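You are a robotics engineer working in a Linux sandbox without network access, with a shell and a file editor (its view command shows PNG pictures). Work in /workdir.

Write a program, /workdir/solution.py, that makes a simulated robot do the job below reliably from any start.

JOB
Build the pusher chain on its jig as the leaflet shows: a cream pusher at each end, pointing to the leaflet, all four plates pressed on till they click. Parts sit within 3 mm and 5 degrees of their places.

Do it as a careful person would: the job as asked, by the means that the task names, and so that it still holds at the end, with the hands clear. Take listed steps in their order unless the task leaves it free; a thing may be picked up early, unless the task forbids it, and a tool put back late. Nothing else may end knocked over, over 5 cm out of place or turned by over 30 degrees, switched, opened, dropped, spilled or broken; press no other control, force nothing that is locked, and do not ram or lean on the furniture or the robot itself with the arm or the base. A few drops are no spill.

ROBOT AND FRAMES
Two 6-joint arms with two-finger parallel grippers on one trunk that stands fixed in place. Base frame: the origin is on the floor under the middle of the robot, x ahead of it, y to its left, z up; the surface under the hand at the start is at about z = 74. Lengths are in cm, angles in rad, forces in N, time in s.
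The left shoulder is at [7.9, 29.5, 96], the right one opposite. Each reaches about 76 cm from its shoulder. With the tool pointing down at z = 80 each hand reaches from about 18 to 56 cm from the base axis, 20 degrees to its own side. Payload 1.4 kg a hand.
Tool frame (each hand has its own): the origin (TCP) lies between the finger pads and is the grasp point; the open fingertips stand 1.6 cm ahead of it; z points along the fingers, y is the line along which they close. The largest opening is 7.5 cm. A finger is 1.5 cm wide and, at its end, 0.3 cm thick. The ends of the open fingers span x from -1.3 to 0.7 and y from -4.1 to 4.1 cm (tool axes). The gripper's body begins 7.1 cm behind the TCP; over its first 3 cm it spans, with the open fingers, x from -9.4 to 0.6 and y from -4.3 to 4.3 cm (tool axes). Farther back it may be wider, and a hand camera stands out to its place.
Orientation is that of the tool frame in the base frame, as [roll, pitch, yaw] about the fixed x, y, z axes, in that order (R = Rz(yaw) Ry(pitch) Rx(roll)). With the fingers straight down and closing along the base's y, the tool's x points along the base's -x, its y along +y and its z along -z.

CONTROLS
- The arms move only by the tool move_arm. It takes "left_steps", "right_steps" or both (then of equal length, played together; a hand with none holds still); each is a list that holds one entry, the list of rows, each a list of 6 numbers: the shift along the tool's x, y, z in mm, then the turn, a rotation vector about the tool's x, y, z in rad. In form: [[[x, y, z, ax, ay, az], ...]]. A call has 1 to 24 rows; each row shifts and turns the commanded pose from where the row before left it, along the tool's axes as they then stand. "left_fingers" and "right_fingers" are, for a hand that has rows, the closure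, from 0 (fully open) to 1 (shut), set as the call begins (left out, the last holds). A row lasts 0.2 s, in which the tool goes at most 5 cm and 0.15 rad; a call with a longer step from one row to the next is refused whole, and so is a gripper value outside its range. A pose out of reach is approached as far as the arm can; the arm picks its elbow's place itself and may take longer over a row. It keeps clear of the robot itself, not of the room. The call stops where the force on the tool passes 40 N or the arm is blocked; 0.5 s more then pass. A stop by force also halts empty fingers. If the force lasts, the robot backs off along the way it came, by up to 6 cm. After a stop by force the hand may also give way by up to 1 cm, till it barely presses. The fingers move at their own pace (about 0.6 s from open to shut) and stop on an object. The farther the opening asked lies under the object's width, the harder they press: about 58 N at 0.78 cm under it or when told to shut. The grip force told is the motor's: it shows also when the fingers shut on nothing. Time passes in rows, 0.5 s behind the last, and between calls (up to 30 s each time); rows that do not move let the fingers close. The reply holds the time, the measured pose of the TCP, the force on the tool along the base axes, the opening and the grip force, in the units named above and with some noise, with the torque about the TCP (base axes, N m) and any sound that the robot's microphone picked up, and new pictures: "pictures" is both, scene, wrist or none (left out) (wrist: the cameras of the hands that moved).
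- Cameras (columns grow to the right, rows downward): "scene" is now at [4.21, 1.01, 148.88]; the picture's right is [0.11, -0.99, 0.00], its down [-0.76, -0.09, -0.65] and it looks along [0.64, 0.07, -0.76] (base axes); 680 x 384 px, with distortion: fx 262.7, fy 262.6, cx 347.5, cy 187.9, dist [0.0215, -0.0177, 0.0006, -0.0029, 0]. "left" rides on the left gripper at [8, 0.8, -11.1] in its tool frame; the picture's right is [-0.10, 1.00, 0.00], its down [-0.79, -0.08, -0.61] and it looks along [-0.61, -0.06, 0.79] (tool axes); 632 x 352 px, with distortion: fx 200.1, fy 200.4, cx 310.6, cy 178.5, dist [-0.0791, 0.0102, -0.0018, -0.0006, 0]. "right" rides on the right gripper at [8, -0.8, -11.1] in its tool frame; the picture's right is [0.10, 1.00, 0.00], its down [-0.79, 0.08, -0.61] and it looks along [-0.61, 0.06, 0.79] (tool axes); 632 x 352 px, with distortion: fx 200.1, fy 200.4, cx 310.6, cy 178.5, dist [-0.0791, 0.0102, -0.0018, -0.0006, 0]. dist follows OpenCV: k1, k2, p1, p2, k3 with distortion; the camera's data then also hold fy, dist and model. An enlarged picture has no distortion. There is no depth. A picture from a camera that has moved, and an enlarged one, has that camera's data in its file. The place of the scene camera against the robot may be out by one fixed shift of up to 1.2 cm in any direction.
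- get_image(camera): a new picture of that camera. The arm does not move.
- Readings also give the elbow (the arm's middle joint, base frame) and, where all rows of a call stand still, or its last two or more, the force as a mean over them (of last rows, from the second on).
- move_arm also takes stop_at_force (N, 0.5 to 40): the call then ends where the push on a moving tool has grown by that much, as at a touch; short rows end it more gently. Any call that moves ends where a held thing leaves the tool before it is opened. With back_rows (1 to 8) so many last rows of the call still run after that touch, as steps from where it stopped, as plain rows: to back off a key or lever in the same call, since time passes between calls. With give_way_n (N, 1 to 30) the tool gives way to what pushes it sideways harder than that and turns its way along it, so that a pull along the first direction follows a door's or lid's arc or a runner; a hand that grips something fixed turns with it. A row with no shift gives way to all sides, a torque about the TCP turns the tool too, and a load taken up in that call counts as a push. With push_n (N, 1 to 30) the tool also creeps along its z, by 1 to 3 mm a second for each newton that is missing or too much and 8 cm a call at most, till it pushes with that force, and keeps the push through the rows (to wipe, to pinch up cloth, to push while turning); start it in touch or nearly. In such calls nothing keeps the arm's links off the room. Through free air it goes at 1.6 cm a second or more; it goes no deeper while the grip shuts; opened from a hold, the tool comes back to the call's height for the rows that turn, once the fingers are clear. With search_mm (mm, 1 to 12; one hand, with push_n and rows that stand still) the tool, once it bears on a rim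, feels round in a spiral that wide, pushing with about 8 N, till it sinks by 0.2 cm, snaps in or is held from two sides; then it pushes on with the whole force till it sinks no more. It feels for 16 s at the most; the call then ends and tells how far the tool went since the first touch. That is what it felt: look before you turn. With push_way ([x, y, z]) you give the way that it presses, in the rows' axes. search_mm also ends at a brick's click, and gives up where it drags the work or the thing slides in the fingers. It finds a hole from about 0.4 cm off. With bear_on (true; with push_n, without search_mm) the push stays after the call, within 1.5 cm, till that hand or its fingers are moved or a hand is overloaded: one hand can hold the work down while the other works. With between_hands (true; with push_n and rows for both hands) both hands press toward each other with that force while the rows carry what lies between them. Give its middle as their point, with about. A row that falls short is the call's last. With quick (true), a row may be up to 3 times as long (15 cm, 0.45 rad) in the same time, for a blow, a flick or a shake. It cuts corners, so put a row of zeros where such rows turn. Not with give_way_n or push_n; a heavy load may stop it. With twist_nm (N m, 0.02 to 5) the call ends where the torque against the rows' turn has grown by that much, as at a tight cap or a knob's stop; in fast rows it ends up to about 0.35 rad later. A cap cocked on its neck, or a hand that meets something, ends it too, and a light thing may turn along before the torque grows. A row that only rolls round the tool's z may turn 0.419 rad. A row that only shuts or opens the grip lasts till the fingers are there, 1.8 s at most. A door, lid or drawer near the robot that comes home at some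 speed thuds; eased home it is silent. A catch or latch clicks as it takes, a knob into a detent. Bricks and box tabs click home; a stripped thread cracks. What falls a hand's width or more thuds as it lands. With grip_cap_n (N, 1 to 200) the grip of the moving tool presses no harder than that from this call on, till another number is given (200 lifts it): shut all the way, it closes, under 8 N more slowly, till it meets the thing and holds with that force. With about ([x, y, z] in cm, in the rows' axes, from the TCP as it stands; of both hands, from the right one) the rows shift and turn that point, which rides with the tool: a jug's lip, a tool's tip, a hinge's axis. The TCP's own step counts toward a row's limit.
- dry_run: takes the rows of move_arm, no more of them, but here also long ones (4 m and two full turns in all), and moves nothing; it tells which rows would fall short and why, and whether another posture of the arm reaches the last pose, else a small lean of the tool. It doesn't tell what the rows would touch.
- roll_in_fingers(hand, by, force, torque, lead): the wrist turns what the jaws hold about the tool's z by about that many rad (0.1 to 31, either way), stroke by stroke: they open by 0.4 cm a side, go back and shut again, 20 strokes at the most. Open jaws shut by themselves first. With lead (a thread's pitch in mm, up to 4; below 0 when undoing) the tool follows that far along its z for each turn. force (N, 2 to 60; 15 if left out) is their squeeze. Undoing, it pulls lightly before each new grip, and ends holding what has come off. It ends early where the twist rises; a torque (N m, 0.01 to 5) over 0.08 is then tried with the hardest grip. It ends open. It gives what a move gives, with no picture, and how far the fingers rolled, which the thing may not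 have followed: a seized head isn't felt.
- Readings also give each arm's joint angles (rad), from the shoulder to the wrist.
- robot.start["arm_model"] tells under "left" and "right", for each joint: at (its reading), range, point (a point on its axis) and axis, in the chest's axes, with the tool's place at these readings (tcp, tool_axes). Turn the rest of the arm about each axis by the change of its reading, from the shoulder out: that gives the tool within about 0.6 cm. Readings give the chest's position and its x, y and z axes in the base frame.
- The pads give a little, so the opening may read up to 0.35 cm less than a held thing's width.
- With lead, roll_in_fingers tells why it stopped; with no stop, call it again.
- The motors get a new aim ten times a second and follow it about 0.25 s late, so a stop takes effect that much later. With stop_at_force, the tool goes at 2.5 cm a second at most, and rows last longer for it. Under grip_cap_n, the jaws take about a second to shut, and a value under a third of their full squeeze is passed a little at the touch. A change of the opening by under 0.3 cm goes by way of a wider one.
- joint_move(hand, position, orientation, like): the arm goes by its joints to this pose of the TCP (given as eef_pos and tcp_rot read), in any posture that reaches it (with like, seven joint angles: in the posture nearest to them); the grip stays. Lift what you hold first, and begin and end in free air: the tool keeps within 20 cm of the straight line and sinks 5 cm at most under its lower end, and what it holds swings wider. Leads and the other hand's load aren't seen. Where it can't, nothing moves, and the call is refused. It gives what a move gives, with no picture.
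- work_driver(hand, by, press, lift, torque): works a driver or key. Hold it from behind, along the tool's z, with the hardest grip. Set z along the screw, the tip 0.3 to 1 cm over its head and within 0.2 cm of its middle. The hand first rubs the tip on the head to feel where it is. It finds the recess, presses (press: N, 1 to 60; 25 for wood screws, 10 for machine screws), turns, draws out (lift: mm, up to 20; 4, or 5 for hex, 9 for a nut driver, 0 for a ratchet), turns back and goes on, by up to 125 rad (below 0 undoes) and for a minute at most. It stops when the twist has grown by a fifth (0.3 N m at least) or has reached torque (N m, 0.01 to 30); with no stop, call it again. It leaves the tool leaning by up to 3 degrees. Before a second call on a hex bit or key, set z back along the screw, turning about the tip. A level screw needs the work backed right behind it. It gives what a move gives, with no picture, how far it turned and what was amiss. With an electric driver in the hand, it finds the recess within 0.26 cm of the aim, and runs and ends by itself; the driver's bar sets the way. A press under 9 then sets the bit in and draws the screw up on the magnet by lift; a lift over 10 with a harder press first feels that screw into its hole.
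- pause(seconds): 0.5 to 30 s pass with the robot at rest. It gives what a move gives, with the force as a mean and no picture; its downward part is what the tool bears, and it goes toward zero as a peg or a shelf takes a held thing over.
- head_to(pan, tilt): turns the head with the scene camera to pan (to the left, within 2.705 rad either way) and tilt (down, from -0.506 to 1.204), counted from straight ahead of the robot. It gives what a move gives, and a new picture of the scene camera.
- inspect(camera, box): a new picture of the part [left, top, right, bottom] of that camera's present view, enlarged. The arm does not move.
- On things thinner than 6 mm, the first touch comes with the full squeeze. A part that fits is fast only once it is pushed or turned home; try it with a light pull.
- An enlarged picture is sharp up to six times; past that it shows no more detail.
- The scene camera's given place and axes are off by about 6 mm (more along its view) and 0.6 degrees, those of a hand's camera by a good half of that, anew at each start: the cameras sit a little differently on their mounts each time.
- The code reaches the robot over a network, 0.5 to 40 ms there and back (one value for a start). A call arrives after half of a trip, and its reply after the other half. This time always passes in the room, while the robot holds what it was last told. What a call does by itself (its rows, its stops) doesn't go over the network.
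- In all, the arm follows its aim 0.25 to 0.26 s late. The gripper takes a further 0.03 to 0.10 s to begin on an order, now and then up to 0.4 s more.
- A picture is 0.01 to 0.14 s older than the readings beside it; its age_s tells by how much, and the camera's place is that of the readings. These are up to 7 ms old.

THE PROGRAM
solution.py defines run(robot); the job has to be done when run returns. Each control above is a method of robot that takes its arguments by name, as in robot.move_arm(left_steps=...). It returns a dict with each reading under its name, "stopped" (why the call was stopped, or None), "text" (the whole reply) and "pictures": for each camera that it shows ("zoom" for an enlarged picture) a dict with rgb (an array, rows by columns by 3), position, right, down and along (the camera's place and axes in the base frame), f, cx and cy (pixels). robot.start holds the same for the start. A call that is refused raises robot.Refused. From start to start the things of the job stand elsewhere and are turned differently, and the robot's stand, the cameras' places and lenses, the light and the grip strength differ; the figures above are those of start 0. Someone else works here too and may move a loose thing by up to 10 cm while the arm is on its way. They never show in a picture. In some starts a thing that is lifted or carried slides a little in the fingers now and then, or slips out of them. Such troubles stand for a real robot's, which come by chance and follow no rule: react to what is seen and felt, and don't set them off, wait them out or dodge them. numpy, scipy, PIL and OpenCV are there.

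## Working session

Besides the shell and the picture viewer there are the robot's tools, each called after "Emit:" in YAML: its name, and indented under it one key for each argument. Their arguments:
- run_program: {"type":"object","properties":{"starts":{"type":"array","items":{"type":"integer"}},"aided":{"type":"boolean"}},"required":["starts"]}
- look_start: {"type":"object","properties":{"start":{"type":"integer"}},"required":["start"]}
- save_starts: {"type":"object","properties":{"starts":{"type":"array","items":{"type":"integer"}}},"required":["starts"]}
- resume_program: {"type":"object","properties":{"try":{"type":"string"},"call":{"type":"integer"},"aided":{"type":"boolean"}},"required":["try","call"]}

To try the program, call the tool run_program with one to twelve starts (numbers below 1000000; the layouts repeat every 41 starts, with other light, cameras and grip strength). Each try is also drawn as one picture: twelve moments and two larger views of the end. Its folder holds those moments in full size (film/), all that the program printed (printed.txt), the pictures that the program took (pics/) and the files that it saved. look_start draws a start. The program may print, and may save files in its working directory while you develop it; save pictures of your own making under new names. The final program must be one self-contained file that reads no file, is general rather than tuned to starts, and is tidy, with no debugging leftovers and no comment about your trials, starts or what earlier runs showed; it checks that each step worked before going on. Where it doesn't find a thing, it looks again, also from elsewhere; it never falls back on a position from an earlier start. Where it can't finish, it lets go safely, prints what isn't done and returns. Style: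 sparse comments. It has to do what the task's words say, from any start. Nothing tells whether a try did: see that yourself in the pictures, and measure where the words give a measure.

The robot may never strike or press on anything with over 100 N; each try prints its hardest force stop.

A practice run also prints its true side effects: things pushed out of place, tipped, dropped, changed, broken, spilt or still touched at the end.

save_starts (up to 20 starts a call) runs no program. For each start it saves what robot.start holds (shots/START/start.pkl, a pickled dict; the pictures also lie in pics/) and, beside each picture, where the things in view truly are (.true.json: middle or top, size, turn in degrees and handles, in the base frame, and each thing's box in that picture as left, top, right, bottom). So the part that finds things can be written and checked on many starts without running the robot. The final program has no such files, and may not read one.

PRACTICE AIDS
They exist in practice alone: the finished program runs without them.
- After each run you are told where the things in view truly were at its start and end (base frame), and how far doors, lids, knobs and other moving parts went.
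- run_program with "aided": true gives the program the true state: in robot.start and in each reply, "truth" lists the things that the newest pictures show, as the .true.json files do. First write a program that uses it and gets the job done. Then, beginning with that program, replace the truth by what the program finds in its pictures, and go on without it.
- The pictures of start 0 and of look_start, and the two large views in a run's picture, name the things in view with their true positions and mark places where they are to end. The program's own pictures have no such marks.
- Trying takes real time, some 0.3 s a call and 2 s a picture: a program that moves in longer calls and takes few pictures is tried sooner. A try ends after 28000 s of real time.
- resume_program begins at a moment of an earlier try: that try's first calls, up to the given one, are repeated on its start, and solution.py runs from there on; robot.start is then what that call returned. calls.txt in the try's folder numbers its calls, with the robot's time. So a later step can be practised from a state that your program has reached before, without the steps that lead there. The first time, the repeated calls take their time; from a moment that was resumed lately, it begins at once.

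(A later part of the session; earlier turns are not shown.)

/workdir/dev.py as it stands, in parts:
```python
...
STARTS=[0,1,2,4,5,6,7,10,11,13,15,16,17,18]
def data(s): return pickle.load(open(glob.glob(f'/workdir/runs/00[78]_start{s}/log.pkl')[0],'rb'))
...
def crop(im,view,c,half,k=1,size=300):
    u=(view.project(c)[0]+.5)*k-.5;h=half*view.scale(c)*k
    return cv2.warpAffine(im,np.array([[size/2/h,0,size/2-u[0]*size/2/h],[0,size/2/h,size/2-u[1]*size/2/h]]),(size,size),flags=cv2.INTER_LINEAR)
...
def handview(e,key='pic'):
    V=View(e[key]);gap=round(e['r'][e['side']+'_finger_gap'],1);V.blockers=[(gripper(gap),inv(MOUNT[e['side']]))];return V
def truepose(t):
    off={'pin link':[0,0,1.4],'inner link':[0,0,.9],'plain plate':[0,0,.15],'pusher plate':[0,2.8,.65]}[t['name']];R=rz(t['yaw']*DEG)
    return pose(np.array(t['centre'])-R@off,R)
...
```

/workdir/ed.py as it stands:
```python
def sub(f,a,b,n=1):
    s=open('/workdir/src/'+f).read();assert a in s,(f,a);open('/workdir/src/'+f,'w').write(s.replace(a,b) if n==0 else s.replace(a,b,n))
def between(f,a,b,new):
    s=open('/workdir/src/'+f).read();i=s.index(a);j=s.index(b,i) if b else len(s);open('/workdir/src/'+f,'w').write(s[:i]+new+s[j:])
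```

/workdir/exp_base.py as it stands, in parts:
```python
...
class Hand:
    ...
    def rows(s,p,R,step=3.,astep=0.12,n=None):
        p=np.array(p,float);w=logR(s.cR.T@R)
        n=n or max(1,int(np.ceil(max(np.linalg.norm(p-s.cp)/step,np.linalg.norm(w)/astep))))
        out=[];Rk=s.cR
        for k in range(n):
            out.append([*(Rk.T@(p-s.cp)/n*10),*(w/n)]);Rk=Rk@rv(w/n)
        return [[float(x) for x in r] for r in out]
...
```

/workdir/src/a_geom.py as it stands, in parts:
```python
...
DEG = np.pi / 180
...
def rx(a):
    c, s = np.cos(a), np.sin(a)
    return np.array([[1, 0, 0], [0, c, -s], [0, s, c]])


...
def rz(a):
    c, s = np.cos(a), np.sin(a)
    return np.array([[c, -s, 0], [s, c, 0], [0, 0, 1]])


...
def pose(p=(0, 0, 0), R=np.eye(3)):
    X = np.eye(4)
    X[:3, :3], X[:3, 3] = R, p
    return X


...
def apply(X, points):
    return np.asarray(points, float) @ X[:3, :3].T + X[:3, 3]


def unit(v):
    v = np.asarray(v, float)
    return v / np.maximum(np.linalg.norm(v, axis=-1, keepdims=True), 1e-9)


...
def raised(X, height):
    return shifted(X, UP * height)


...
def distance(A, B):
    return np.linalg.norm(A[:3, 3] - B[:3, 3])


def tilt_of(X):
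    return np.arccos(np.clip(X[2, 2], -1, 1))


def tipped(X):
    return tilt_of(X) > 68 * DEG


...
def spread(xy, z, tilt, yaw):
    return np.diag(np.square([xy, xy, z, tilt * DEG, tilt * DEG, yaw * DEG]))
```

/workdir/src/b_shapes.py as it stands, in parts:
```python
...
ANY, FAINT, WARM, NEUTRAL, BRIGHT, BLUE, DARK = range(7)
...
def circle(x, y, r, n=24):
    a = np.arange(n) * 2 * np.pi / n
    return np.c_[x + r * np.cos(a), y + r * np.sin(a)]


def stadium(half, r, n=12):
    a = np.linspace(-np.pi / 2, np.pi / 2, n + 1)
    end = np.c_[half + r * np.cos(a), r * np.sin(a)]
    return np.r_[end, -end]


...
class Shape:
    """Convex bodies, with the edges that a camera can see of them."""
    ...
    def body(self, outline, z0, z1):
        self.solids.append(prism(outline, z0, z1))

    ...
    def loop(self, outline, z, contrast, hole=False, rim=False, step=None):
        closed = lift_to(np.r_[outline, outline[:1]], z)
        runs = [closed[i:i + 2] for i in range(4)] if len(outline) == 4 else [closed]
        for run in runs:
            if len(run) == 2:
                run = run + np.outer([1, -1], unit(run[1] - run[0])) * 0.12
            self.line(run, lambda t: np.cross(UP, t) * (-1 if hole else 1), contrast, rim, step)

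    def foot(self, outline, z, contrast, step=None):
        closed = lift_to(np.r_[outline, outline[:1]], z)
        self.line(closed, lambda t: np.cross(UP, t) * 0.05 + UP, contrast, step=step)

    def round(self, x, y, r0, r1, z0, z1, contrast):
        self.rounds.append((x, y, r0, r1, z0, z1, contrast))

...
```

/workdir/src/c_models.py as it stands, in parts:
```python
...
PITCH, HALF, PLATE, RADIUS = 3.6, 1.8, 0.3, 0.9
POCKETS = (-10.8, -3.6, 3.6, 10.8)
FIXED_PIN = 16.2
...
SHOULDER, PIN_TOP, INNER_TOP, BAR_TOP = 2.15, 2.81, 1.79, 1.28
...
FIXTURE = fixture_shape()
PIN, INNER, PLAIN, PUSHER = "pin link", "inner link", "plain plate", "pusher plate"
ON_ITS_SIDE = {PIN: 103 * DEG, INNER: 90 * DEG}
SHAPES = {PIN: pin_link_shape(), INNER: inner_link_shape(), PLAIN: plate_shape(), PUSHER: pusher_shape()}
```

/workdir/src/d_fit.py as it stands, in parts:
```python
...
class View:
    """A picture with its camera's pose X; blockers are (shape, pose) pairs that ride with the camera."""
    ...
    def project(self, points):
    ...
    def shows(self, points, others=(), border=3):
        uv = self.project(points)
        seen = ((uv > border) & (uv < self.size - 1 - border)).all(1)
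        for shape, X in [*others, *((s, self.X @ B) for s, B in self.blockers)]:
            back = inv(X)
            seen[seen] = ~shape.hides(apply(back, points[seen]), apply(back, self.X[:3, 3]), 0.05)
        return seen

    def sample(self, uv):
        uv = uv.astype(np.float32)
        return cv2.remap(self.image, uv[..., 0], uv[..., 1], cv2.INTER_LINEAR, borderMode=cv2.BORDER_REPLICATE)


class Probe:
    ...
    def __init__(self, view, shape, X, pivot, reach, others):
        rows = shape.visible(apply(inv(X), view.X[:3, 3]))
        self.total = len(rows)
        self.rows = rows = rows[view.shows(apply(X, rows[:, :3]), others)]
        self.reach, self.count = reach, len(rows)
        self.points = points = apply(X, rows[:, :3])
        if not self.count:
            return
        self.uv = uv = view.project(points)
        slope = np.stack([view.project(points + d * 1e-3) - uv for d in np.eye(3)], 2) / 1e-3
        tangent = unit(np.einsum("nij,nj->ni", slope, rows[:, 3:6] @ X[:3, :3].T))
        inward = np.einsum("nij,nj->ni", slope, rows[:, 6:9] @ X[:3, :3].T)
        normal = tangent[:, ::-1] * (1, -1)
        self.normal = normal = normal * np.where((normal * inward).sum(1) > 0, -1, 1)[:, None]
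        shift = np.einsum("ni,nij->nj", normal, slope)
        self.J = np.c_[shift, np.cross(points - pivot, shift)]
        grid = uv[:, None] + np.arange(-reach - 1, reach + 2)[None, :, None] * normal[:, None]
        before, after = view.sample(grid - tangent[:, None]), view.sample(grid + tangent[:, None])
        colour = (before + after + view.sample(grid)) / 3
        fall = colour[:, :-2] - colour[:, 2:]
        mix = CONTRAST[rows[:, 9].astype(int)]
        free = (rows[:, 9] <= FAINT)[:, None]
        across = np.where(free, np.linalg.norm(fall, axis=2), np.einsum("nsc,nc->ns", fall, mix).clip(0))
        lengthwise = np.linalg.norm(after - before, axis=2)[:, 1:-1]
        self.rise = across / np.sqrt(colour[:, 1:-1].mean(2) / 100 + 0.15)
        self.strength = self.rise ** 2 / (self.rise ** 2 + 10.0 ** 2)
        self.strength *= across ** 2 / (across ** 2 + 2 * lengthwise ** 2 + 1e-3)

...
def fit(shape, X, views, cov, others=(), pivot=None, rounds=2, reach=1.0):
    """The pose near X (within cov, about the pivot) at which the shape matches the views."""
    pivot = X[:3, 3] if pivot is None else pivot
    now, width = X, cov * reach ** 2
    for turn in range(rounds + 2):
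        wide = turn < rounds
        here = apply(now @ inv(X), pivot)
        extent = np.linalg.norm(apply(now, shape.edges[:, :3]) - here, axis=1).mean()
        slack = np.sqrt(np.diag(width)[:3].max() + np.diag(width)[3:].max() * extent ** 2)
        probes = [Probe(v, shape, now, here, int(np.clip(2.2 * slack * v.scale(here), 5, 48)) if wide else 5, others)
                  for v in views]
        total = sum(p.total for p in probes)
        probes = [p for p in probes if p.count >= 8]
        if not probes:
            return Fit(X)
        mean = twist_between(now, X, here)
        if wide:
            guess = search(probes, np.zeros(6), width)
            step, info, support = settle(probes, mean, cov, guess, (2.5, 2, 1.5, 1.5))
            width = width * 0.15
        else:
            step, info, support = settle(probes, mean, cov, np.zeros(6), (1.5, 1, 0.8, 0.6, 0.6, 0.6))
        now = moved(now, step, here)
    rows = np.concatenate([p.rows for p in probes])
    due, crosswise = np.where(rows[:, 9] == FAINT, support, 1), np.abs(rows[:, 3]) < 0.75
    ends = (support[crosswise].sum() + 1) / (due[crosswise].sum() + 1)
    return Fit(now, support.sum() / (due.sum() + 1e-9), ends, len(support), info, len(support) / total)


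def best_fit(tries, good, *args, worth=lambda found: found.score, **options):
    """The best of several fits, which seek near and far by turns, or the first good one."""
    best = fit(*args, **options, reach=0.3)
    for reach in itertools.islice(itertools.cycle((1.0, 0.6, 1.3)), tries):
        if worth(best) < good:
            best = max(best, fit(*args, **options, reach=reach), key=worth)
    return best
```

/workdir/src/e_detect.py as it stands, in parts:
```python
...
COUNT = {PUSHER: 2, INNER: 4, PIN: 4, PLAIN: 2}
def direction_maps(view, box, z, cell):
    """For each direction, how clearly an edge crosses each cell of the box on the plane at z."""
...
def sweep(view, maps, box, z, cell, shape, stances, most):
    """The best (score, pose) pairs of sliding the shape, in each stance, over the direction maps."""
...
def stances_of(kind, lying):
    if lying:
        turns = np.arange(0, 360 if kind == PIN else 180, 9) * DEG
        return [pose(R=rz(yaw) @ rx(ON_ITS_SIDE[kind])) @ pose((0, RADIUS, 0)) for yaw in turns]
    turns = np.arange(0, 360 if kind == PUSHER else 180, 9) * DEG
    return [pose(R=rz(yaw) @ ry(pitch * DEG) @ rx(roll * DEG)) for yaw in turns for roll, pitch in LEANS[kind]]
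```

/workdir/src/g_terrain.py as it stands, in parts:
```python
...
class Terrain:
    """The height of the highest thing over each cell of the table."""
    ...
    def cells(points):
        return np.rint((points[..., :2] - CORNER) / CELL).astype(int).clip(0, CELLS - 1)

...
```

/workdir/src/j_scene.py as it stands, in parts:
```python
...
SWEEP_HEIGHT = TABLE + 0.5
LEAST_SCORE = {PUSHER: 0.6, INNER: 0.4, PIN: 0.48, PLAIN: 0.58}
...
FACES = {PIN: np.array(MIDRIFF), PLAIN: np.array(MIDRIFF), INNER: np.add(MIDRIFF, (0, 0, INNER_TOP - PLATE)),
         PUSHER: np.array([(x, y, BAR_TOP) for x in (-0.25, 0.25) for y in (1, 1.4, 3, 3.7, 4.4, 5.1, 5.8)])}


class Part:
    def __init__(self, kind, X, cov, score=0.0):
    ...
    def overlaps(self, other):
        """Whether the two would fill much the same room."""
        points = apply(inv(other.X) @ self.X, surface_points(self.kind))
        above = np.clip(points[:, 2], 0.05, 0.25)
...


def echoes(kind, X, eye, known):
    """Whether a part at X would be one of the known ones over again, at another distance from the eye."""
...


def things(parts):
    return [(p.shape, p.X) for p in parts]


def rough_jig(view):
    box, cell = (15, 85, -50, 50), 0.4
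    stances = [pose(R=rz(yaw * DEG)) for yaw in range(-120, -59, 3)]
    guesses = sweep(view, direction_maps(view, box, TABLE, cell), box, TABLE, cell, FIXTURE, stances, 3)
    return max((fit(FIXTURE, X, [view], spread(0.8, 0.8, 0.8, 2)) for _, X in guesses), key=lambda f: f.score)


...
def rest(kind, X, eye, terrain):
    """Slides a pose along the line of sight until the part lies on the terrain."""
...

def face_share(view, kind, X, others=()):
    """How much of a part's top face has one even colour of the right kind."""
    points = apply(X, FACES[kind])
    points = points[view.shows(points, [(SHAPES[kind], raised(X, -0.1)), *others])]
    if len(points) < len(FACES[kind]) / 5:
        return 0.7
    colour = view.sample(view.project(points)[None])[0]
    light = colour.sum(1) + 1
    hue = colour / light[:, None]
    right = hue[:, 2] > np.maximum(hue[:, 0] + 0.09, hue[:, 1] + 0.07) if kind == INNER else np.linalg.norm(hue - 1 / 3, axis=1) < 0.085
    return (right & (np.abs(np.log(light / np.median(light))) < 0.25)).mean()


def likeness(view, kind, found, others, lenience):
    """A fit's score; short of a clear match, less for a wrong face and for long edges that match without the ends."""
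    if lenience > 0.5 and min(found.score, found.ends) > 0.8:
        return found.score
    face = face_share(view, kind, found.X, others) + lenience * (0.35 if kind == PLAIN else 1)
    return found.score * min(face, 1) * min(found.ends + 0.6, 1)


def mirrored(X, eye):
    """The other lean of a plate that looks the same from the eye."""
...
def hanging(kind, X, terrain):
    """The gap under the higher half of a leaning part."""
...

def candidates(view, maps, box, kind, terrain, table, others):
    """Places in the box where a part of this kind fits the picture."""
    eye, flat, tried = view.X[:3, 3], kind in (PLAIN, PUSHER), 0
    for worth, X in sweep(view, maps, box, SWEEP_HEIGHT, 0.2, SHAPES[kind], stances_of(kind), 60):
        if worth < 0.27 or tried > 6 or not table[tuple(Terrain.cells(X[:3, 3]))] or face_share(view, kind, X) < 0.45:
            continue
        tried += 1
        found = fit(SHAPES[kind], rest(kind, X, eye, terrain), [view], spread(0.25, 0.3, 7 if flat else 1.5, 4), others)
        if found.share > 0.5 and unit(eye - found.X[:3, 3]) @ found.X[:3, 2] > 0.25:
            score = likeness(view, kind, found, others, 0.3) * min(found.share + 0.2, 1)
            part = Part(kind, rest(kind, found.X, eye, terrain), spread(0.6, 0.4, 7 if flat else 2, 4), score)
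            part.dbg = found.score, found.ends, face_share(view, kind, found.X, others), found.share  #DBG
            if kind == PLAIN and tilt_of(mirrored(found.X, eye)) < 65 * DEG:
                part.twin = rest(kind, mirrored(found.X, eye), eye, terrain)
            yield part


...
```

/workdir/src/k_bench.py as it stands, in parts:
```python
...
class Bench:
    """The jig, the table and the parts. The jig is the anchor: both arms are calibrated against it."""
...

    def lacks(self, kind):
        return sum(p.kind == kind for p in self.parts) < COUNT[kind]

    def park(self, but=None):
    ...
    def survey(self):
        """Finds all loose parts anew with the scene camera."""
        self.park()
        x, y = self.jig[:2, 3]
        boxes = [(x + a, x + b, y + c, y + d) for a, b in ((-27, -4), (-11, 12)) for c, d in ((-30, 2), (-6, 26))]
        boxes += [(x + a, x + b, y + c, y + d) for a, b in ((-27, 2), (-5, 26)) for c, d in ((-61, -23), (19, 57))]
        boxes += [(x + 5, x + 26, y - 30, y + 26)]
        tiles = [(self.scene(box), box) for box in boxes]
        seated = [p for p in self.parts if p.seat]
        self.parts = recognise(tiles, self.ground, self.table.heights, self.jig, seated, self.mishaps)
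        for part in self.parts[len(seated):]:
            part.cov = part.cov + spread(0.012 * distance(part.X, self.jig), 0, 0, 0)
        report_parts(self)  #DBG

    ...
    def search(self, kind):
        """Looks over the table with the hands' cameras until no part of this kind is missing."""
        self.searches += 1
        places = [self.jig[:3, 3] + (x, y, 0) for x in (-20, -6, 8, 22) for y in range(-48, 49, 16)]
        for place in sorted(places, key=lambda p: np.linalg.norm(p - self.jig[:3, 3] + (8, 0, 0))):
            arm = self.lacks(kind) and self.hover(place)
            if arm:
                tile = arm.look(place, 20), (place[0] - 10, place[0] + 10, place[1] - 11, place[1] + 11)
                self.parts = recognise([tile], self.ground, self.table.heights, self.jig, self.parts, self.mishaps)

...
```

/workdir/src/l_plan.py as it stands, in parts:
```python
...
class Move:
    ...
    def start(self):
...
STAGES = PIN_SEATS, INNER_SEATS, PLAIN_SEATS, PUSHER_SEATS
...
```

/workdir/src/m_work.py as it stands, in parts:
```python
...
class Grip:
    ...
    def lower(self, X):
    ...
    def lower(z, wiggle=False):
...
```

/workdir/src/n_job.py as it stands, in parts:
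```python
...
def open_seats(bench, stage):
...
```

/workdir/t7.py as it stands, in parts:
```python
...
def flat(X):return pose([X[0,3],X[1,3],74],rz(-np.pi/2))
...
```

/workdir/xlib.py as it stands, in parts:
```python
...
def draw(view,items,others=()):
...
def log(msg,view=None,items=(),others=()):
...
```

```bash
cd /workdir && cat > /tmp/e.py <<'E'
exec(open('/workdir/ed.py').read())
sub('j_scene.py','''for y in (1, 1.4, 3, 3.7, 4.4, 5.1, 5.8)])}
''','''for y in (1, 1.4, 3, 3.7, 4.4, 5.1, 5.8)])}
FLANKS = {kind: np.array([(x, y, z) for x in (-HALF, HALF) for z in np.linspace(0.2, top, 8)])
          for kind, y, top in ((PIN, 0.39, 2.0), (INNER, 0.86, 1.6))}
''')
between('j_scene.py','def face_share','def likeness','''def face_share(view, kind, X, others=()):
    """How much of a part's upper side has the right kind of colour, and an even one if it is flat."""
    face = FLANKS[kind] if tipped(X) and kind in FLANKS else FACES[kind]
    points = apply(X, face)
    points = points[view.shows(points, [(SHAPES[kind], raised(X, -0.1)), *others])]
    if len(points) < len(face) / 5:
        return 0.7
    colour = view.sample(view.project(points)[None])[0]
    light = colour.sum(1) + 1
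    hue = colour / light[:, None]
    right = hue[:, 2] > np.maximum(hue[:, 0] + 0.09, hue[:, 1] + 0.07) if kind == INNER else np.linalg.norm(hue - 1 / 3, axis=1) < 0.085
    return (right & (tipped(X) | (np.abs(np.log(light / np.median(light))) < 0.25))).mean()


''')
between('j_scene.py','def candidates',None,'''def candidates(view, maps, box, kind, lying, berths, terrain, table, others):
    """Places in the box where a part of this kind fits the picture; the berths are tried in any case."""
    eye, shape, lean = view.X[:3, 3], SHAPES[kind], 7 if lying or kind in (PLAIN, PUSHER) else 1.5
    guesses = (X for worth, X in sweep(view, maps, box, SWEEP_HEIGHT, 0.2, shape, stances_of(kind, lying), 60)
               if worth > 0.27 and table[tuple(Terrain.cells(X[:3, 3]))] and face_share(view, kind, X) > 0.45)
    berths = [X for X in berths if box[0] < X[0, 3] < box[1] and box[2] < X[1, 3] < box[3] and face_share(view, kind, X) > 0.45]
    for X in [*itertools.islice(guesses, 7), *berths]:
        found = fit(shape, rest(kind, X, eye, terrain), [view], spread(0.25, 0.3, lean, 4), others)
        if found.share > 0.5 and tipped(found.X) == lying and (lying or unit(eye - found.X[:3, 3]) @ found.X[:3, 2] > 0.25):
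            score = likeness(view, kind, found, others, 0.3) * min(found.share + 0.2, 1)
            part = Part(kind, rest(kind, found.X, eye, terrain), spread(0.6, 0.4, max(lean, 2), 4), score)
            part.dbg = found.score, found.ends, face_share(view, kind, found.X, others), found.share  #DBG
            if kind == PLAIN and tilt_of(mirrored(found.X, eye)) < 65 * DEG:
                part.twin = rest(kind, mirrored(found.X, eye), eye, terrain)
            yield part


def best_of(found, parts):
    """The parts, with as many of the best that were found as are missing and have room."""
    parts = list(parts)
    hidden = sum(p.kind == INNER and p.seat is not None for p in parts) == COUNT[INNER]
    for part in sorted(found, key=lambda p: -p.score):
        room = not any(part.overlaps(p) for p in parts if not (hidden and p.kind == PIN))
        if room and part.score > LEAST_SCORE[part.kind] and lacking(part.kind, parts):
            parts.append(part)
    return parts


def recognise(bench, tiles, known):
    """Adds the best matches in the (view, box) tiles to the known parts; those that led to mishaps rank lower."""
    parts, terrain = known, Terrain(bench.ground.heights, things(p for p in known if p.seat))
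    maps = [direction_maps(view, box, SWEEP_HEIGHT, 0.2) for view, box in tiles]
    for kind in filter(lambda kind: lacking(kind, known), COUNT):
        others = [(FIXTURE, bench.jig)] + things(p for p in parts if p.kind == PUSHER and kind in (INNER, PIN))
        mishaps, found = [m for m in bench.mishaps if m.kind == kind], []
        for lying in (False, True):
            if lying and not (kind in ON_ITS_SIDE and (mishaps or lacking(kind, best_of(found, parts)))):
                break
            berths = bench.berths(kind) if mishaps and not lying else []
            for (view, box), m in zip(tiles, maps):
                for part in candidates(view, m, box, kind, lying, berths, terrain, bench.table.heights, others):
                    part.failures = sum(part.overlaps(m) for m in mishaps)
                    part.score *= 0.9 ** (part.failures + lying)
                    if not echoes(kind, part.X, view.X[:3, 3], known):
                        found.append(part)
        parts = best_of(found, parts)
        FOUND[kind] = found  #DBG
        print("  ", kind, np.round([p.score for p in parts if p.kind == kind], 2), "next", round(max([p.score for p in found if not any(p.overlaps(q) for q in parts)], default=0), 2), end="")  #DBG
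    print()  #DBG
    for part in parts:
        if part.twin is not None and part not in known:
            under = Terrain(terrain.heights, things(p for p in parts if p is not part))
            if hanging(PLAIN, part.X, under) > hanging(PLAIN, part.twin, under) + 0.2:
                part.X, part.twin = part.twin, part.X
    return parts
FOUND = {}  #DBG
''')
sub('j_scene.py','''def rough_jig(''','''def lacking(kind, parts):
    return sum(p.kind == kind for p in parts) < COUNT[kind]


def rough_jig(''')
sub('k_bench.py','''    def lacks(self, kind):
        return sum(p.kind == kind for p in self.parts) < COUNT[kind]
''','''    def open_seats(self, stage):
        return [seat for seat in stage if not any(p.seat is seat for p in self.parts)]

    def stage(self):
        return next(filter(self.open_seats, STAGES), None)

    def berths(self, kind):
        """Where on the chain a part of this kind would come to lie, if it fell onto the pins or into a pocket."""
        seat = self.stage()[0]
        places = POCKETS if kind == PIN else np.arange(POCKETS[0], FIXED_PIN, PITCH)
        taken = [p.seat.x for p in self.parts if p.seat and p.kind == kind]
        return [self.jig @ pose((x, 0, seat.release)) for x in places
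                if seat.kind == kind and all(abs(x - other) > 1.5 * PITCH for other in taken)]
''')
sub('k_bench.py','recognise(tiles, self.ground, self.table.heights, self.jig, seated, self.mishaps)','recognise(self, tiles, seated)')
sub('k_bench.py','recognise([tile], self.ground, self.table.heights, self.jig, self.parts, self.mishaps)','recognise(self, [tile], self.parts)')
E
python /tmp/e.py
cat > t17.py <<'E'
"""recognition on saved drops: t17.py run start.drop ..."""
exec(open('/workdir/dev.py').read())
import builtins;_p=builtins.print
def print(*a,**k):pass
def load(f):
    d=pickle.load(open(f,'rb'));b=Bench.__new__(Bench);b.jig=d['jig'];b.ground=Terrain(d['heights'].astype(float));b.table=Terrain(d['table'].astype(float))
    b.parts=[];b.mishaps=[Part(d['kind'],pose((0,0,0)),None)]
    for k,x in d['seated']:
        seat=[s for st in STAGES for s in st if s.kind==k and abs(s.x-x)<.01][0];p=Part(k,b.jig@seat.pose(),None);p.seat=seat;b.parts.append(p)
    tiles=[]
    for pic,box in d['tiles']:
        v=View(pic);v.X=raised(v.X,d['rise']);tiles.append((v,box))
    return d,b,tiles
if __name__=='__main__':
  fs=[f'runs/{sys.argv[1]}_start{a.split(".")[0]}/drop{a.split(".")[1]}.pkl' for a in sys.argv[2:]] or sorted(glob.glob(f'runs/{sys.argv[1]}_start*/drop*.pkl'))
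  ims=[]
  for f in fs:
    d,b,tiles=load(f);kind=d['kind'];t0=time.time()
    keep=dict(COUNT)
    known=b.parts+[Part(k,X,None) for k,X in d['parts'] if k!=kind and not any(distance(X,p.X)<.01 for p in b.parts)]
    parts=recognise(b,tiles,known)
    _p(f,kind,f'{time.time()-t0:.0f}s')
    off={'pin link':[0,0,1.4],'inner link':[0,0,.9],'plain plate':[0,0,.15],'pusher plate':[0,2.8,.65]}[kind]
    ts=[t for t in d['truth'] if t['name']==kind]
    for p in sorted(FOUND.get(kind,[]),key=lambda p:-p.score):
        c=apply(p.X,off);t=min(ts,key=lambda t:np.linalg.norm(c-t['centre']));e=np.linalg.norm(c-t['centre'])
        chosen=p in parts
        if (chosen and (e>1.3 or abs(min(t['tilt'],180-t['tilt']) -min(tilt_of(p.X)/DEG,180-tilt_of(p.X)/DEG))>12 or tipped(p.X))) or (not chosen and p.score>.4 and (e>1.3 or tipped(p.X)!=(68<t['tilt']<120) ) and not any(p.overlaps(q) and q.score>p.score+.15 for q in parts)):
            _p('   ','*' if chosen else ' ',f"{p.score:.2f} at {c} tilt {tilt_of(p.X)/DEG:.0f} err {e:.1f} true tilt {t['tilt']}",np.array(p.dbg))
    if lacking(kind,parts):_p('    LACKS')
E
python t17.py 021 3.1 1.1 1.4 10.3 10.4 15.1 15.2
```

```text
runs/021_start3/drop1.pkl inner link 2s
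    * 0.60 at [ 46.334 -16.017  75.416] tilt 100 err 0.9 true tilt 90 [0.672 0.424 1.    0.854]
runs/021_start1/drop1.pkl pin link 5s
    * 0.72 at [ 20.147 -50.056  74.677] tilt 104 err 73.9 true tilt 103 [0.945 0.847 0.7   0.647]
      0.69 at [ 20.847 -39.611  74.561] tilt 105 err 64.1 true tilt 103 [0.852 0.652 0.75  0.702]
      0.69 at [21.373 39.539 74.61 ] tilt 105 err 13.5 true tilt 0 [0.803 0.594 0.75  0.755]
      0.67 at [43.89   7.703 75.955] tilt 121 err 11.5 true tilt 103 [0.743 0.548 1.    0.826]
      0.66 at [21.339 37.639 74.671] tilt 105 err 13.7 true tilt 0 [0.812 0.613 0.667 0.736]
      0.66 at [21.342 35.94  74.613] tilt 105 err 12.5 true tilt 0 [0.803 0.605 0.75  0.707]
      0.56 at [44.22   1.887 75.876] tilt 121 err 16.7 true tilt 103 [0.672 0.54  1.    0.732]
      0.55 at [ 20.778 -42.431  74.687] tilt 105 err 66.7 true tilt 103 [0.856 0.664 0.5   0.699]
      0.55 at [ 20.775 -43.586  74.647] tilt 105 err 67.7 true tilt 103 [0.854 0.658 0.5   0.697]
      0.55 at [ 20.826 -40.671  74.599] tilt 105 err 65.1 true tilt 103 [0.851 0.652 0.5   0.695]
      0.46 at [44.607 21.095 75.943] tilt 107 err 5.8 true tilt 103 [0.509 0.408 1.    0.833]
      0.42 at [21.013 34.999 74.683] tilt 104 err 12.1 true tilt 0 [0.559 0.349 0.9   0.69 ]
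runs/021_start1/drop4.pkl pin link 5s
    * 0.71 at [21.314 35.058 74.697] tilt 104 err 11.9 true tilt 0 [0.825 0.641 0.75  0.76 ]
      0.64 at [21.306 35.952 74.742] tilt 105 err 12.5 true tilt 0 [0.806 0.607 0.667 0.713]
      0.61 at [21.047 39.397 74.661] tilt 105 err 15.2 true tilt 0 [0.762 0.452 0.9   0.684]
      0.57 at [20.986 30.848 74.648] tilt 105 err 10.1 true tilt 0 [0.739 0.401 0.8   0.664]
      0.56 at [ 20.78  -44.35   74.611] tilt 105 err 63.7 true tilt 0 [0.863 0.676 0.5   0.698]
      0.55 at [ 20.842 -40.805  74.548] tilt 105 err 60.3 true tilt 0 [0.854 0.659 0.5   0.702]
      0.55 at [ 20.765 -42.498  74.738] tilt 105 err 61.9 true tilt 0 [0.856 0.668 0.5   0.699]
      0.55 at [ 20.833 -39.7    74.619] tilt 105 err 59.3 true tilt 0 [0.851 0.65  0.5   0.702]
      0.48 at [43.864  1.881 75.886] tilt 121 err 14.0 true tilt 0 [0.656 0.54  1.    0.609]
      0.46 at [43.944  7.71  75.874] tilt 121 err 8.3 true tilt 0 [0.617 0.494 1.    0.623]
      0.44 at [44.631 21.1   75.938] tilt 107 err 4.5 true tilt 97 [0.5   0.388 1.    0.821]
      0.44 at [ 20.722 -48.97   74.654] tilt 105 err 68.1 true tilt 0 [0.874 0.694 0.333 0.689]
      0.44 at [ 20.739 -50.827  74.543] tilt 105 err 69.8 true tilt 0 [0.874 0.693 0.333 0.689]
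      0.44 at [ 20.72  -51.708  74.591] tilt 105 err 70.7 true tilt 0 [0.873 0.691 0.333 0.689]
      0.41 at [43.449 17.279 76.846] tilt 1 err 2.6 true tilt 0 [0.409 0.462 0.851 1.   ]
      0.40 at [43.433 15.733 76.621] tilt 1 err 2.0 true tilt 0 [0.425 0.546 0.649 1.   ]
runs/021_start10/drop3.pkl plain plate 3s
      0.60 at [41.681 12.736 75.591] tilt 66 err 11.3 true tilt 0 [0.754 0.793 0.7   0.795]
      0.58 at [38.805 11.018 75.425] tilt 41 err 13.9 true tilt 0 [0.598 0.362 1.    0.861]
      0.57 at [48.484  6.488 75.676] tilt 15 err 5.5 true tilt 180 [0.658 0.384 0.783 1.   ]
      0.56 at [33.012 -2.861 75.326] tilt 50 err 20.5 true tilt 180 [0.606 0.326 1.    1.   ]
      0.55 at [48.473  4.336 75.683] tilt 15 err 4.6 true tilt 180 [0.663 0.517 0.717 1.   ]
      0.52 at [48.558  2.501 75.527] tilt 15 err 4.5 true tilt 180 [0.653 0.355 0.733 1.   ]
      0.50 at [62.088 21.288 75.047] tilt 23 err 14.8 true tilt 0 [0.626 0.203 1.    1.   ]
      0.48 at [63.387  3.122 75.752] tilt 23 err 11.0 true tilt 180 [0.65  0.132 1.    1.   ]
      0.47 at [64.288 -6.164 75.817] tilt 23 err 15.2 true tilt 180 [0.631 0.138 1.    1.   ]
      0.45 at [36.416 -5.276 76.468] tilt 42 err 18.2 true tilt 180 [0.482 0.435 0.833 0.973]
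      0.44 at [62.187 14.777 75.737] tilt 23 err 10.8 true tilt 0 [0.622 0.112 1.    1.   ]
      0.40 at [31.46  -2.43  76.159] tilt 39 err 21.8 true tilt 180 [0.409 0.383 1.    0.938]
runs/021_start10/drop4.pkl plain plate 4s
      0.61 at [41.68  12.737 75.586] tilt 65 err 11.3 true tilt 0 [0.758 0.808 0.7   0.795]
      0.60 at [32.939 -2.774 75.298] tilt 40 err 20.6 true tilt 180 [0.623 0.361 1.    1.   ]
      0.57 at [38.8   11.023 75.442] tilt 41 err 13.9 true tilt 0 [0.596 0.353 1.    0.882]
      0.53 at [48.536  4.342 75.585] tilt 15 err 4.5 true tilt 180 [0.662 0.514 0.7   1.   ]
      0.52 at [48.507  5.058 75.622] tilt 15 err 4.8 true tilt 180 [0.642 0.415 0.7   1.   ]
      0.51 at [62.088 21.287 75.046] tilt 23 err 14.8 true tilt 0 [0.627 0.208 1.    1.   ]
      0.46 at [36.38  -5.277 76.5  ] tilt 42 err 18.2 true tilt 180 [0.501 0.426 0.817 0.966]
      0.46 at [62.202 14.669 75.735] tilt 23 err 10.8 true tilt 0 [0.622 0.133 1.    1.   ]
      0.45 at [63.764 -0.463 75.742] tilt 23 err 12.0 true tilt 180 [0.621 0.132 1.    1.   ]
      0.45 at [63.389  3.115 75.751] tilt 23 err 11.0 true tilt 180 [0.636 0.11  1.    1.   ]
      0.43 at [40.347 11.767 75.482] tilt 48 err 12.4 true tilt 0 [0.502 0.296 0.933 0.766]
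      0.41 at [31.502 -2.434 76.177] tilt 36 err 21.8 true tilt 180 [0.412 0.393 1.    0.924]
runs/021_start15/drop1.pkl plain plate 3s
      0.64 at [52.18  16.575 74.135] tilt 1 err 16.5 true tilt 0 [0.882 0.966 0.617 1.   ]
      0.61 at [43.178 -7.717 75.715] tilt 37 err 9.3 true tilt 9 [0.632 0.626 0.867 1.   ]
      0.57 at [43.168 -7.69  75.726] tilt 37 err 9.3 true tilt 9 [0.585 0.539 0.867 1.   ]
      0.56 at [45.348 -7.512 74.842] tilt 16 err 9.2 true tilt 9 [0.851 0.893 0.55  0.932]
      0.55 at [45.375 -7.517 74.829] tilt 15 err 9.2 true tilt 9 [0.838 0.886 0.55  0.849]
      0.55 at [45.396 -7.506 74.787] tilt 15 err 9.2 true tilt 9 [0.834 0.88  0.55  0.938]
      0.54 at [45.405 -8.574 75.415] tilt 31 err 8.2 true tilt 9 [0.595 0.326 0.883 1.   ]
      0.54 at [ 45.9   -11.338  75.479] tilt 33 err 5.5 true tilt 9 [0.619 0.268 1.    1.   ]
      0.53 at [48.397 -4.808 75.6  ] tilt 15 err 6.9 true tilt 0 [0.637 0.411 0.733 1.   ]
      0.53 at [44.761 -7.416 75.94 ] tilt 45 err 9.4 true tilt 9 [0.768 0.749 0.583 0.828]
      0.53 at [63.109 12.343 75.322] tilt 22 err 16.1 true tilt 0 [0.627 0.241 1.    1.   ]
      0.52 at [63.381 -2.634 76.591] tilt 38 err 11.3 true tilt 0 [0.635 0.218 1.    1.   ]
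      0.52 at [48.333 -4.331 75.672] tilt 16 err 6.6 true tilt 0 [0.644 0.472 0.7   1.   ]
      0.51 at [50.773 16.633 75.197] tilt 24 err 16.5 true tilt 0 [0.514 0.583 0.917 1.   ]
      0.51 at [48.402 -4.345 75.563] tilt 16 err 6.6 true tilt 0 [0.641 0.464 0.683 1.   ]
      0.50 at [62.96   0.66  76.733] tilt 37 err 10.5 true tilt 0 [0.615 0.22  1.    1.   ]
      0.50 at [48.355 -4.28  75.653] tilt 16 err 6.5 true tilt 0 [0.648 0.445 0.667 1.   ]
      0.49 at [ 64.443 -17.502  76.929] tilt 37 err 19.4 true tilt 9 [0.622 0.192 1.    1.   ]
      0.48 at [53.401 20.547 74.294] tilt 6 err 20.4 true tilt 0 [0.631 0.246 0.8   1.   ]
      0.44 at [51.055 16.753 75.006] tilt 19 err 16.6 true tilt 0 [0.481 0.544 0.8   1.   ]
      0.43 at [63.209  5.488 75.935] tilt 23 err 12.0 true tilt 0 [0.613 0.107 1.    1.   ]
runs/021_start15/drop2.pkl plain plate 3s
      0.87 at [ 43.6   -12.96   76.874] tilt 55 err 2.5 true tilt 11 [0.875 0.86  1.    0.897]
      0.66 at [45.894 -9.813 74.972] tilt 23 err 3.4 true tilt 11 [0.664 0.458 0.917 1.   ]
      0.64 at [52.183 16.574 74.134] tilt 1 err 16.3 true tilt 16 [0.884 0.966 0.617 1.   ]
      0.59 at [43.135 -7.679 75.789] tilt 37 err 6.0 true tilt 11 [0.597 0.613 0.883 1.   ]
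      0.58 at [43.185 -7.718 75.71 ] tilt 37 err 5.9 true tilt 11 [0.598 0.591 0.867 1.   ]
      0.56 at [45.352 -7.505 74.839] tilt 16 err 5.7 true tilt 11 [0.85  0.891 0.55  0.932]
      0.55 at [45.367 -7.516 74.828] tilt 15 err 5.7 true tilt 11 [0.838 0.893 0.55  0.849]
      0.55 at [45.391 -7.506 74.794] tilt 15 err 5.7 true tilt 11 [0.834 0.879 0.55  0.938]
      0.54 at [45.327 -8.507 75.513] tilt 32 err 4.7 true tilt 11 [0.587 0.334 0.883 1.   ]
      0.53 at [44.768 -7.416 75.942] tilt 44 err 5.9 true tilt 11 [0.77  0.76  0.583 0.828]
      0.53 at [62.863  1.069 76.81 ] tilt 38 err 8.8 true tilt 16 [0.627 0.24  1.    1.   ]
      0.52 at [50.777 16.627 75.191] tilt 24 err 16.5 true tilt 16 [0.517 0.58  0.917 1.   ]
      0.52 at [48.376 -4.329 75.602] tilt 16 err 7.6 true tilt 16 [0.641 0.472 0.7   1.   ]
      0.51 at [48.398 -4.319 75.586] tilt 16 err 7.5 true tilt 16 [0.645 0.469 0.683 1.   ]
      0.50 at [48.402 -4.337 75.561] tilt 16 err 7.6 true tilt 16 [0.636 0.455 0.683 1.   ]
      0.50 at [ 64.457 -17.886  76.956] tilt 37 err 19.8 true tilt 11 [0.631 0.192 1.    1.   ]
      0.50 at [63.19  12.349 75.222] tilt 23 err 14.9 true tilt 16 [0.607 0.219 1.    1.   ]
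      0.48 at [53.398 20.54  74.296] tilt 6 err 20.1 true tilt 16 [0.624 0.245 0.8   1.   ]
      0.48 at [ 45.947 -11.135  75.316] tilt 28 err 2.2 true tilt 11 [0.574 0.23  1.    1.   ]
      0.46 at [48.367 -6.949 75.642] tilt 15 err 7.0 true tilt 11 [0.608 0.387 0.667 1.   ]
      0.45 at [51.05  16.751 75.008] tilt 19 err 16.6 true tilt 16 [0.499 0.615 0.8   1.   ]
      0.44 at [63.216  5.554 75.922] tilt 23 err 10.3 true tilt 16 [0.62  0.115 1.    1.   ]
      0.44 at [51.959 17.386 75.172] tilt 23 err 17.0 true tilt 16 [0.596 0.381 0.65  1.   ]
      0.42 at [55.829  7.295 77.332] tilt 18 err 7.2 true tilt 16 [0.505 0.278 0.883 0.766]
      0.41 at [44.198 -7.575 75.282] tilt 26 err 5.7 true tilt 11 [0.588 0.374 0.617 1.   ]
    LACKS
```

```bash
cd /workdir && cat > /tmp/dt.py <<'E'
sys_argv=None
__name__='x';exec(open('/workdir/t17.py').read())
ims=[]
for s,n in ((3,1),(1,1),(1,4)):
    d,b,tiles=load(f'/workdir/runs/021_start{s}/drop{n}.pkl');kind=d['kind'];shape=SHAPES[kind]
    for t in d['truth']:
        if t['name']==d['kind'] and t.get('tilt',0)>50:
            c=np.array(t['centre']);off={'pin link':[0,0,1.4],'inner link':[0,0,.9]}[kind]
            for v,box in tiles:
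                if box[0]<c[0]<box[1] and box[2]<c[1]<box[3]:
                    fs=[]
                    for turn in (0,180):
                        R=rz((t['yaw']+turn)*DEG)@rx(t['tilt']*DEG);X=pose(c-R@off,R)
                        fs.append(best_fit(4,.9,shape,X,[v],spread(.6,.3,7,4),[(FIXTURE,b.jig)]))
                    f=max(fs,key=lambda f:f.score)
                    _p(s,n,[round(f.score,2) for f in fs],f.ends,f.share,face_share(v,kind,f.X),apply(f.X,off),tilt_of(f.X)/DEG)
                    maps=direction_maps(v,box,SWEEP_HEIGHT,.2);sw=sweep(v,maps,box,SWEEP_HEIGHT,.2,shape,stances_of(kind,True),60)
                    _p('  sweep',[(i,round(float(w),2),round(face_share(v,kind,X),2)) for i,(w,X) in enumerate(sw) if np.linalg.norm(apply(X,off)-c)<2.5],'top',[round(float(w),2) for w,_ in sw[:8]])
                    ims.append(crop(draw(v,[(shape,f.X)],3),v,c,5,3,size=420))
cv2.imwrite('/tmp/m.png',np.hstack(ims[:4]))
E
python /tmp/dt.py
```

```text
3 1 [np.float64(0.67), np.float64(0.66)] 0.42538536684711087 0.8679245283018868 1.0 [ 46.371 -16.031  75.364] 100.17974117535196
  sweep [(0, 0.7, np.float64(1.0)), (1, 0.65, np.float64(0.19)), (2, 0.61, np.float64(0.94)), (13, 0.46, np.float64(0.0))] top [0.7, 0.65, 0.61, 0.58, 0.58, 0.57, 0.55, 0.55]
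3 1 [np.float64(0.6), np.float64(0.61)] 0.395046891379554 1.0 1.0 [ 46.114 -15.972  75.621] 79.33618458416619
  sweep [(0, 0.81, np.float64(1.0)), (2, 0.69, np.float64(0.94)), (24, 0.47, np.float64(0.0)), (25, 0.47, np.float64(0.0))] top [0.81, 0.7, 0.69, 0.68, 0.61, 0.61, 0.6, 0.59]
1 1 [np.float64(0.65), np.float64(0.72)] 0.5057194577517183 0.45185185185185184 1.0 [48.289 17.721 75.102] 122.50853859502298
  sweep [(0, 0.66, np.float64(1.0)), (24, 0.47, np.float64(1.0)), (31, 0.44, np.float64(0.5)), (39, 0.43, np.float64(0.79)), (53, 0.39, np.float64(1.0))] top [0.66, 0.56, 0.56, 0.56, 0.56, 0.55, 0.55, 0.55]
1 4 [np.float64(0.42), np.float64(0.63)] 0.43180203588924587 0.5933609958506224 1.0 [47.263 16.959 75.467] 119.25843657272063
  sweep [(0, 0.68, np.float64(1.0)), (9, 0.55, np.float64(0.5)), (20, 0.52, np.float64(1.0)), (24, 0.47, np.float64(0.5)), (29, 0.47, np.float64(0.5)), (46, 0.44, np.float64(1.0)), (54, 0.43, np.float64(0.93)), (58, 0.43, np.float64(0.5))] top [0.68, 0.57, 0.56, 0.56, 0.56, 0.55, 0.55, 0.55]
```

View /tmp/m.png

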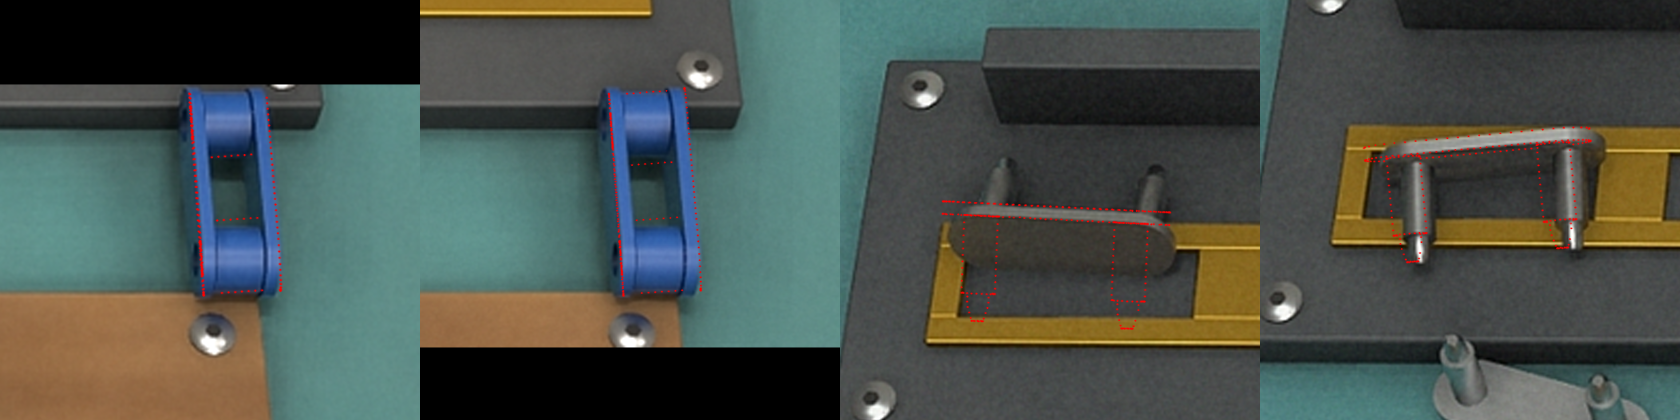

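```bash
cd /workdir && cat > /tmp/e.py <<'E'
exec(open('/workdir/ed.py').read())
sub('d_fit.py','''        self.J = np.c_[shift''','''        self.crosswise = np.abs((normal * unit(slope @ X[:3, 0])).sum(1)) > 0.66
        self.J = np.c_[shift''')
sub('d_fit.py','''    due, crosswise = np.where(rows[:, 9] == FAINT, support, 1), np.abs(rows[:, 3]) < 0.75
''','''    due, crosswise = np.where(rows[:, 9] == FAINT, support, 1), np.concatenate([p.crosswise for p in probes])
''')
E
python /tmp/e.py
cat > /tmp/dr.py <<'E'
exec(open('/workdir/dev.py').read())
import builtins;print=builtins.print
def inner(r):
    shape = Shape(0.15)
    shape.body(stadium(HALF, RADIUS, 6), 0, PLATE)
    shape.body(stadium(HALF, RADIUS, 6), INNER_TOP - PLATE, INNER_TOP)
    shape.loop(stadium(HALF, RADIUS), INNER_TOP, ANY)
    shape.foot(stadium(HALF, RADIUS), 0, BLUE)
    for x in (-HALF, HALF):
        shape.loop(circle(x, 0, 0.405), INNER_TOP, BRIGHT, hole=True, step=0.1)
        shape.body(circle(x, 0, r, 12), PLATE, INNER_TOP - PLATE)
        shape.round(x, 0, r, r, 0.35, INNER_TOP - 0.35, BLUE)
    return shape
S={r:inner(r) for r in (.66,.7,.74,.78,.82,.86)};rows=[];ims=[]
for s in STARTS:
    for e in data(s)['log']:
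        if e['tag']=='inner link' and e.get('zoom') is not None:
            v=handview(e,'zoom');ts=[t for t in e['truth'] if t['name']=='inner link']
            if not ts: continue
            t=min(ts,key=lambda t:np.linalg.norm(v.project(t['centre'])[0]-v.size/2))
            f=best_fit(4,.75,S[.78],truepose(t),[v],spread(.8,.8,3,4),rounds=3)
            if f.score<.55: continue
            rows.append([fit(S[r],f.X,[v],spread(.03,.03,.5,.5)).score for r in S])
            if len(ims)<4 and len(rows)%3==0: ims.append(crop(draw(v,[(S[.74],f.X)],2),v,apply(f.X,(0,0,.9)),4,2,size=420))
print(len(rows),list(S),np.mean(rows,0));cv2.imwrite('/tmp/m.png',np.hstack(ims))
E
python /tmp/dr.py
```

```text
Traceback (most recent call last):
  File "/tmp/dr.py", line 18, in <module>
    v=handview(e,'zoom');ts=[t for t in e['truth'] if t['name']=='inner link']
                                                      ~^^^^^^^^
TypeError: string indices must be integers, not 'str'
```

View /tmp/m.png

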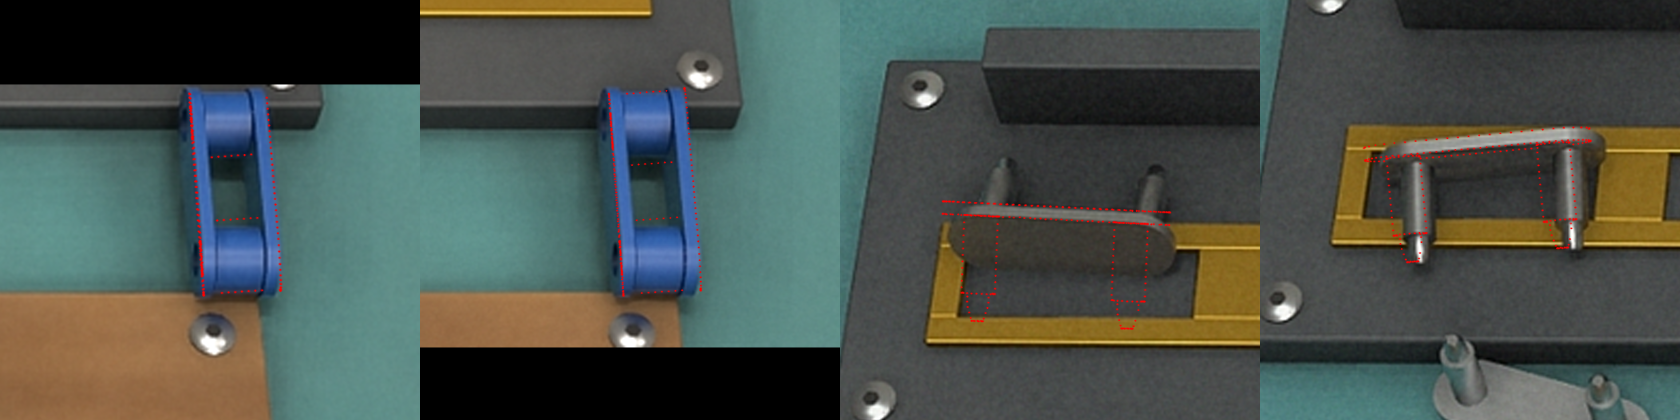

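```bash
cd /workdir && python - <<'E'
s=open('/tmp/dr.py').read()
s=s.replace("ts=[t for t in e['truth'] if t['name']=='inner link']","ts=[e['truth']]")
open('/tmp/dr.py','w').write(s)
E
python /tmp/dr.py
```

```text
53 [0.66, 0.7, 0.74, 0.78, 0.82, 0.86] [0.856 0.853 0.849 0.843 0.836 0.835]
```

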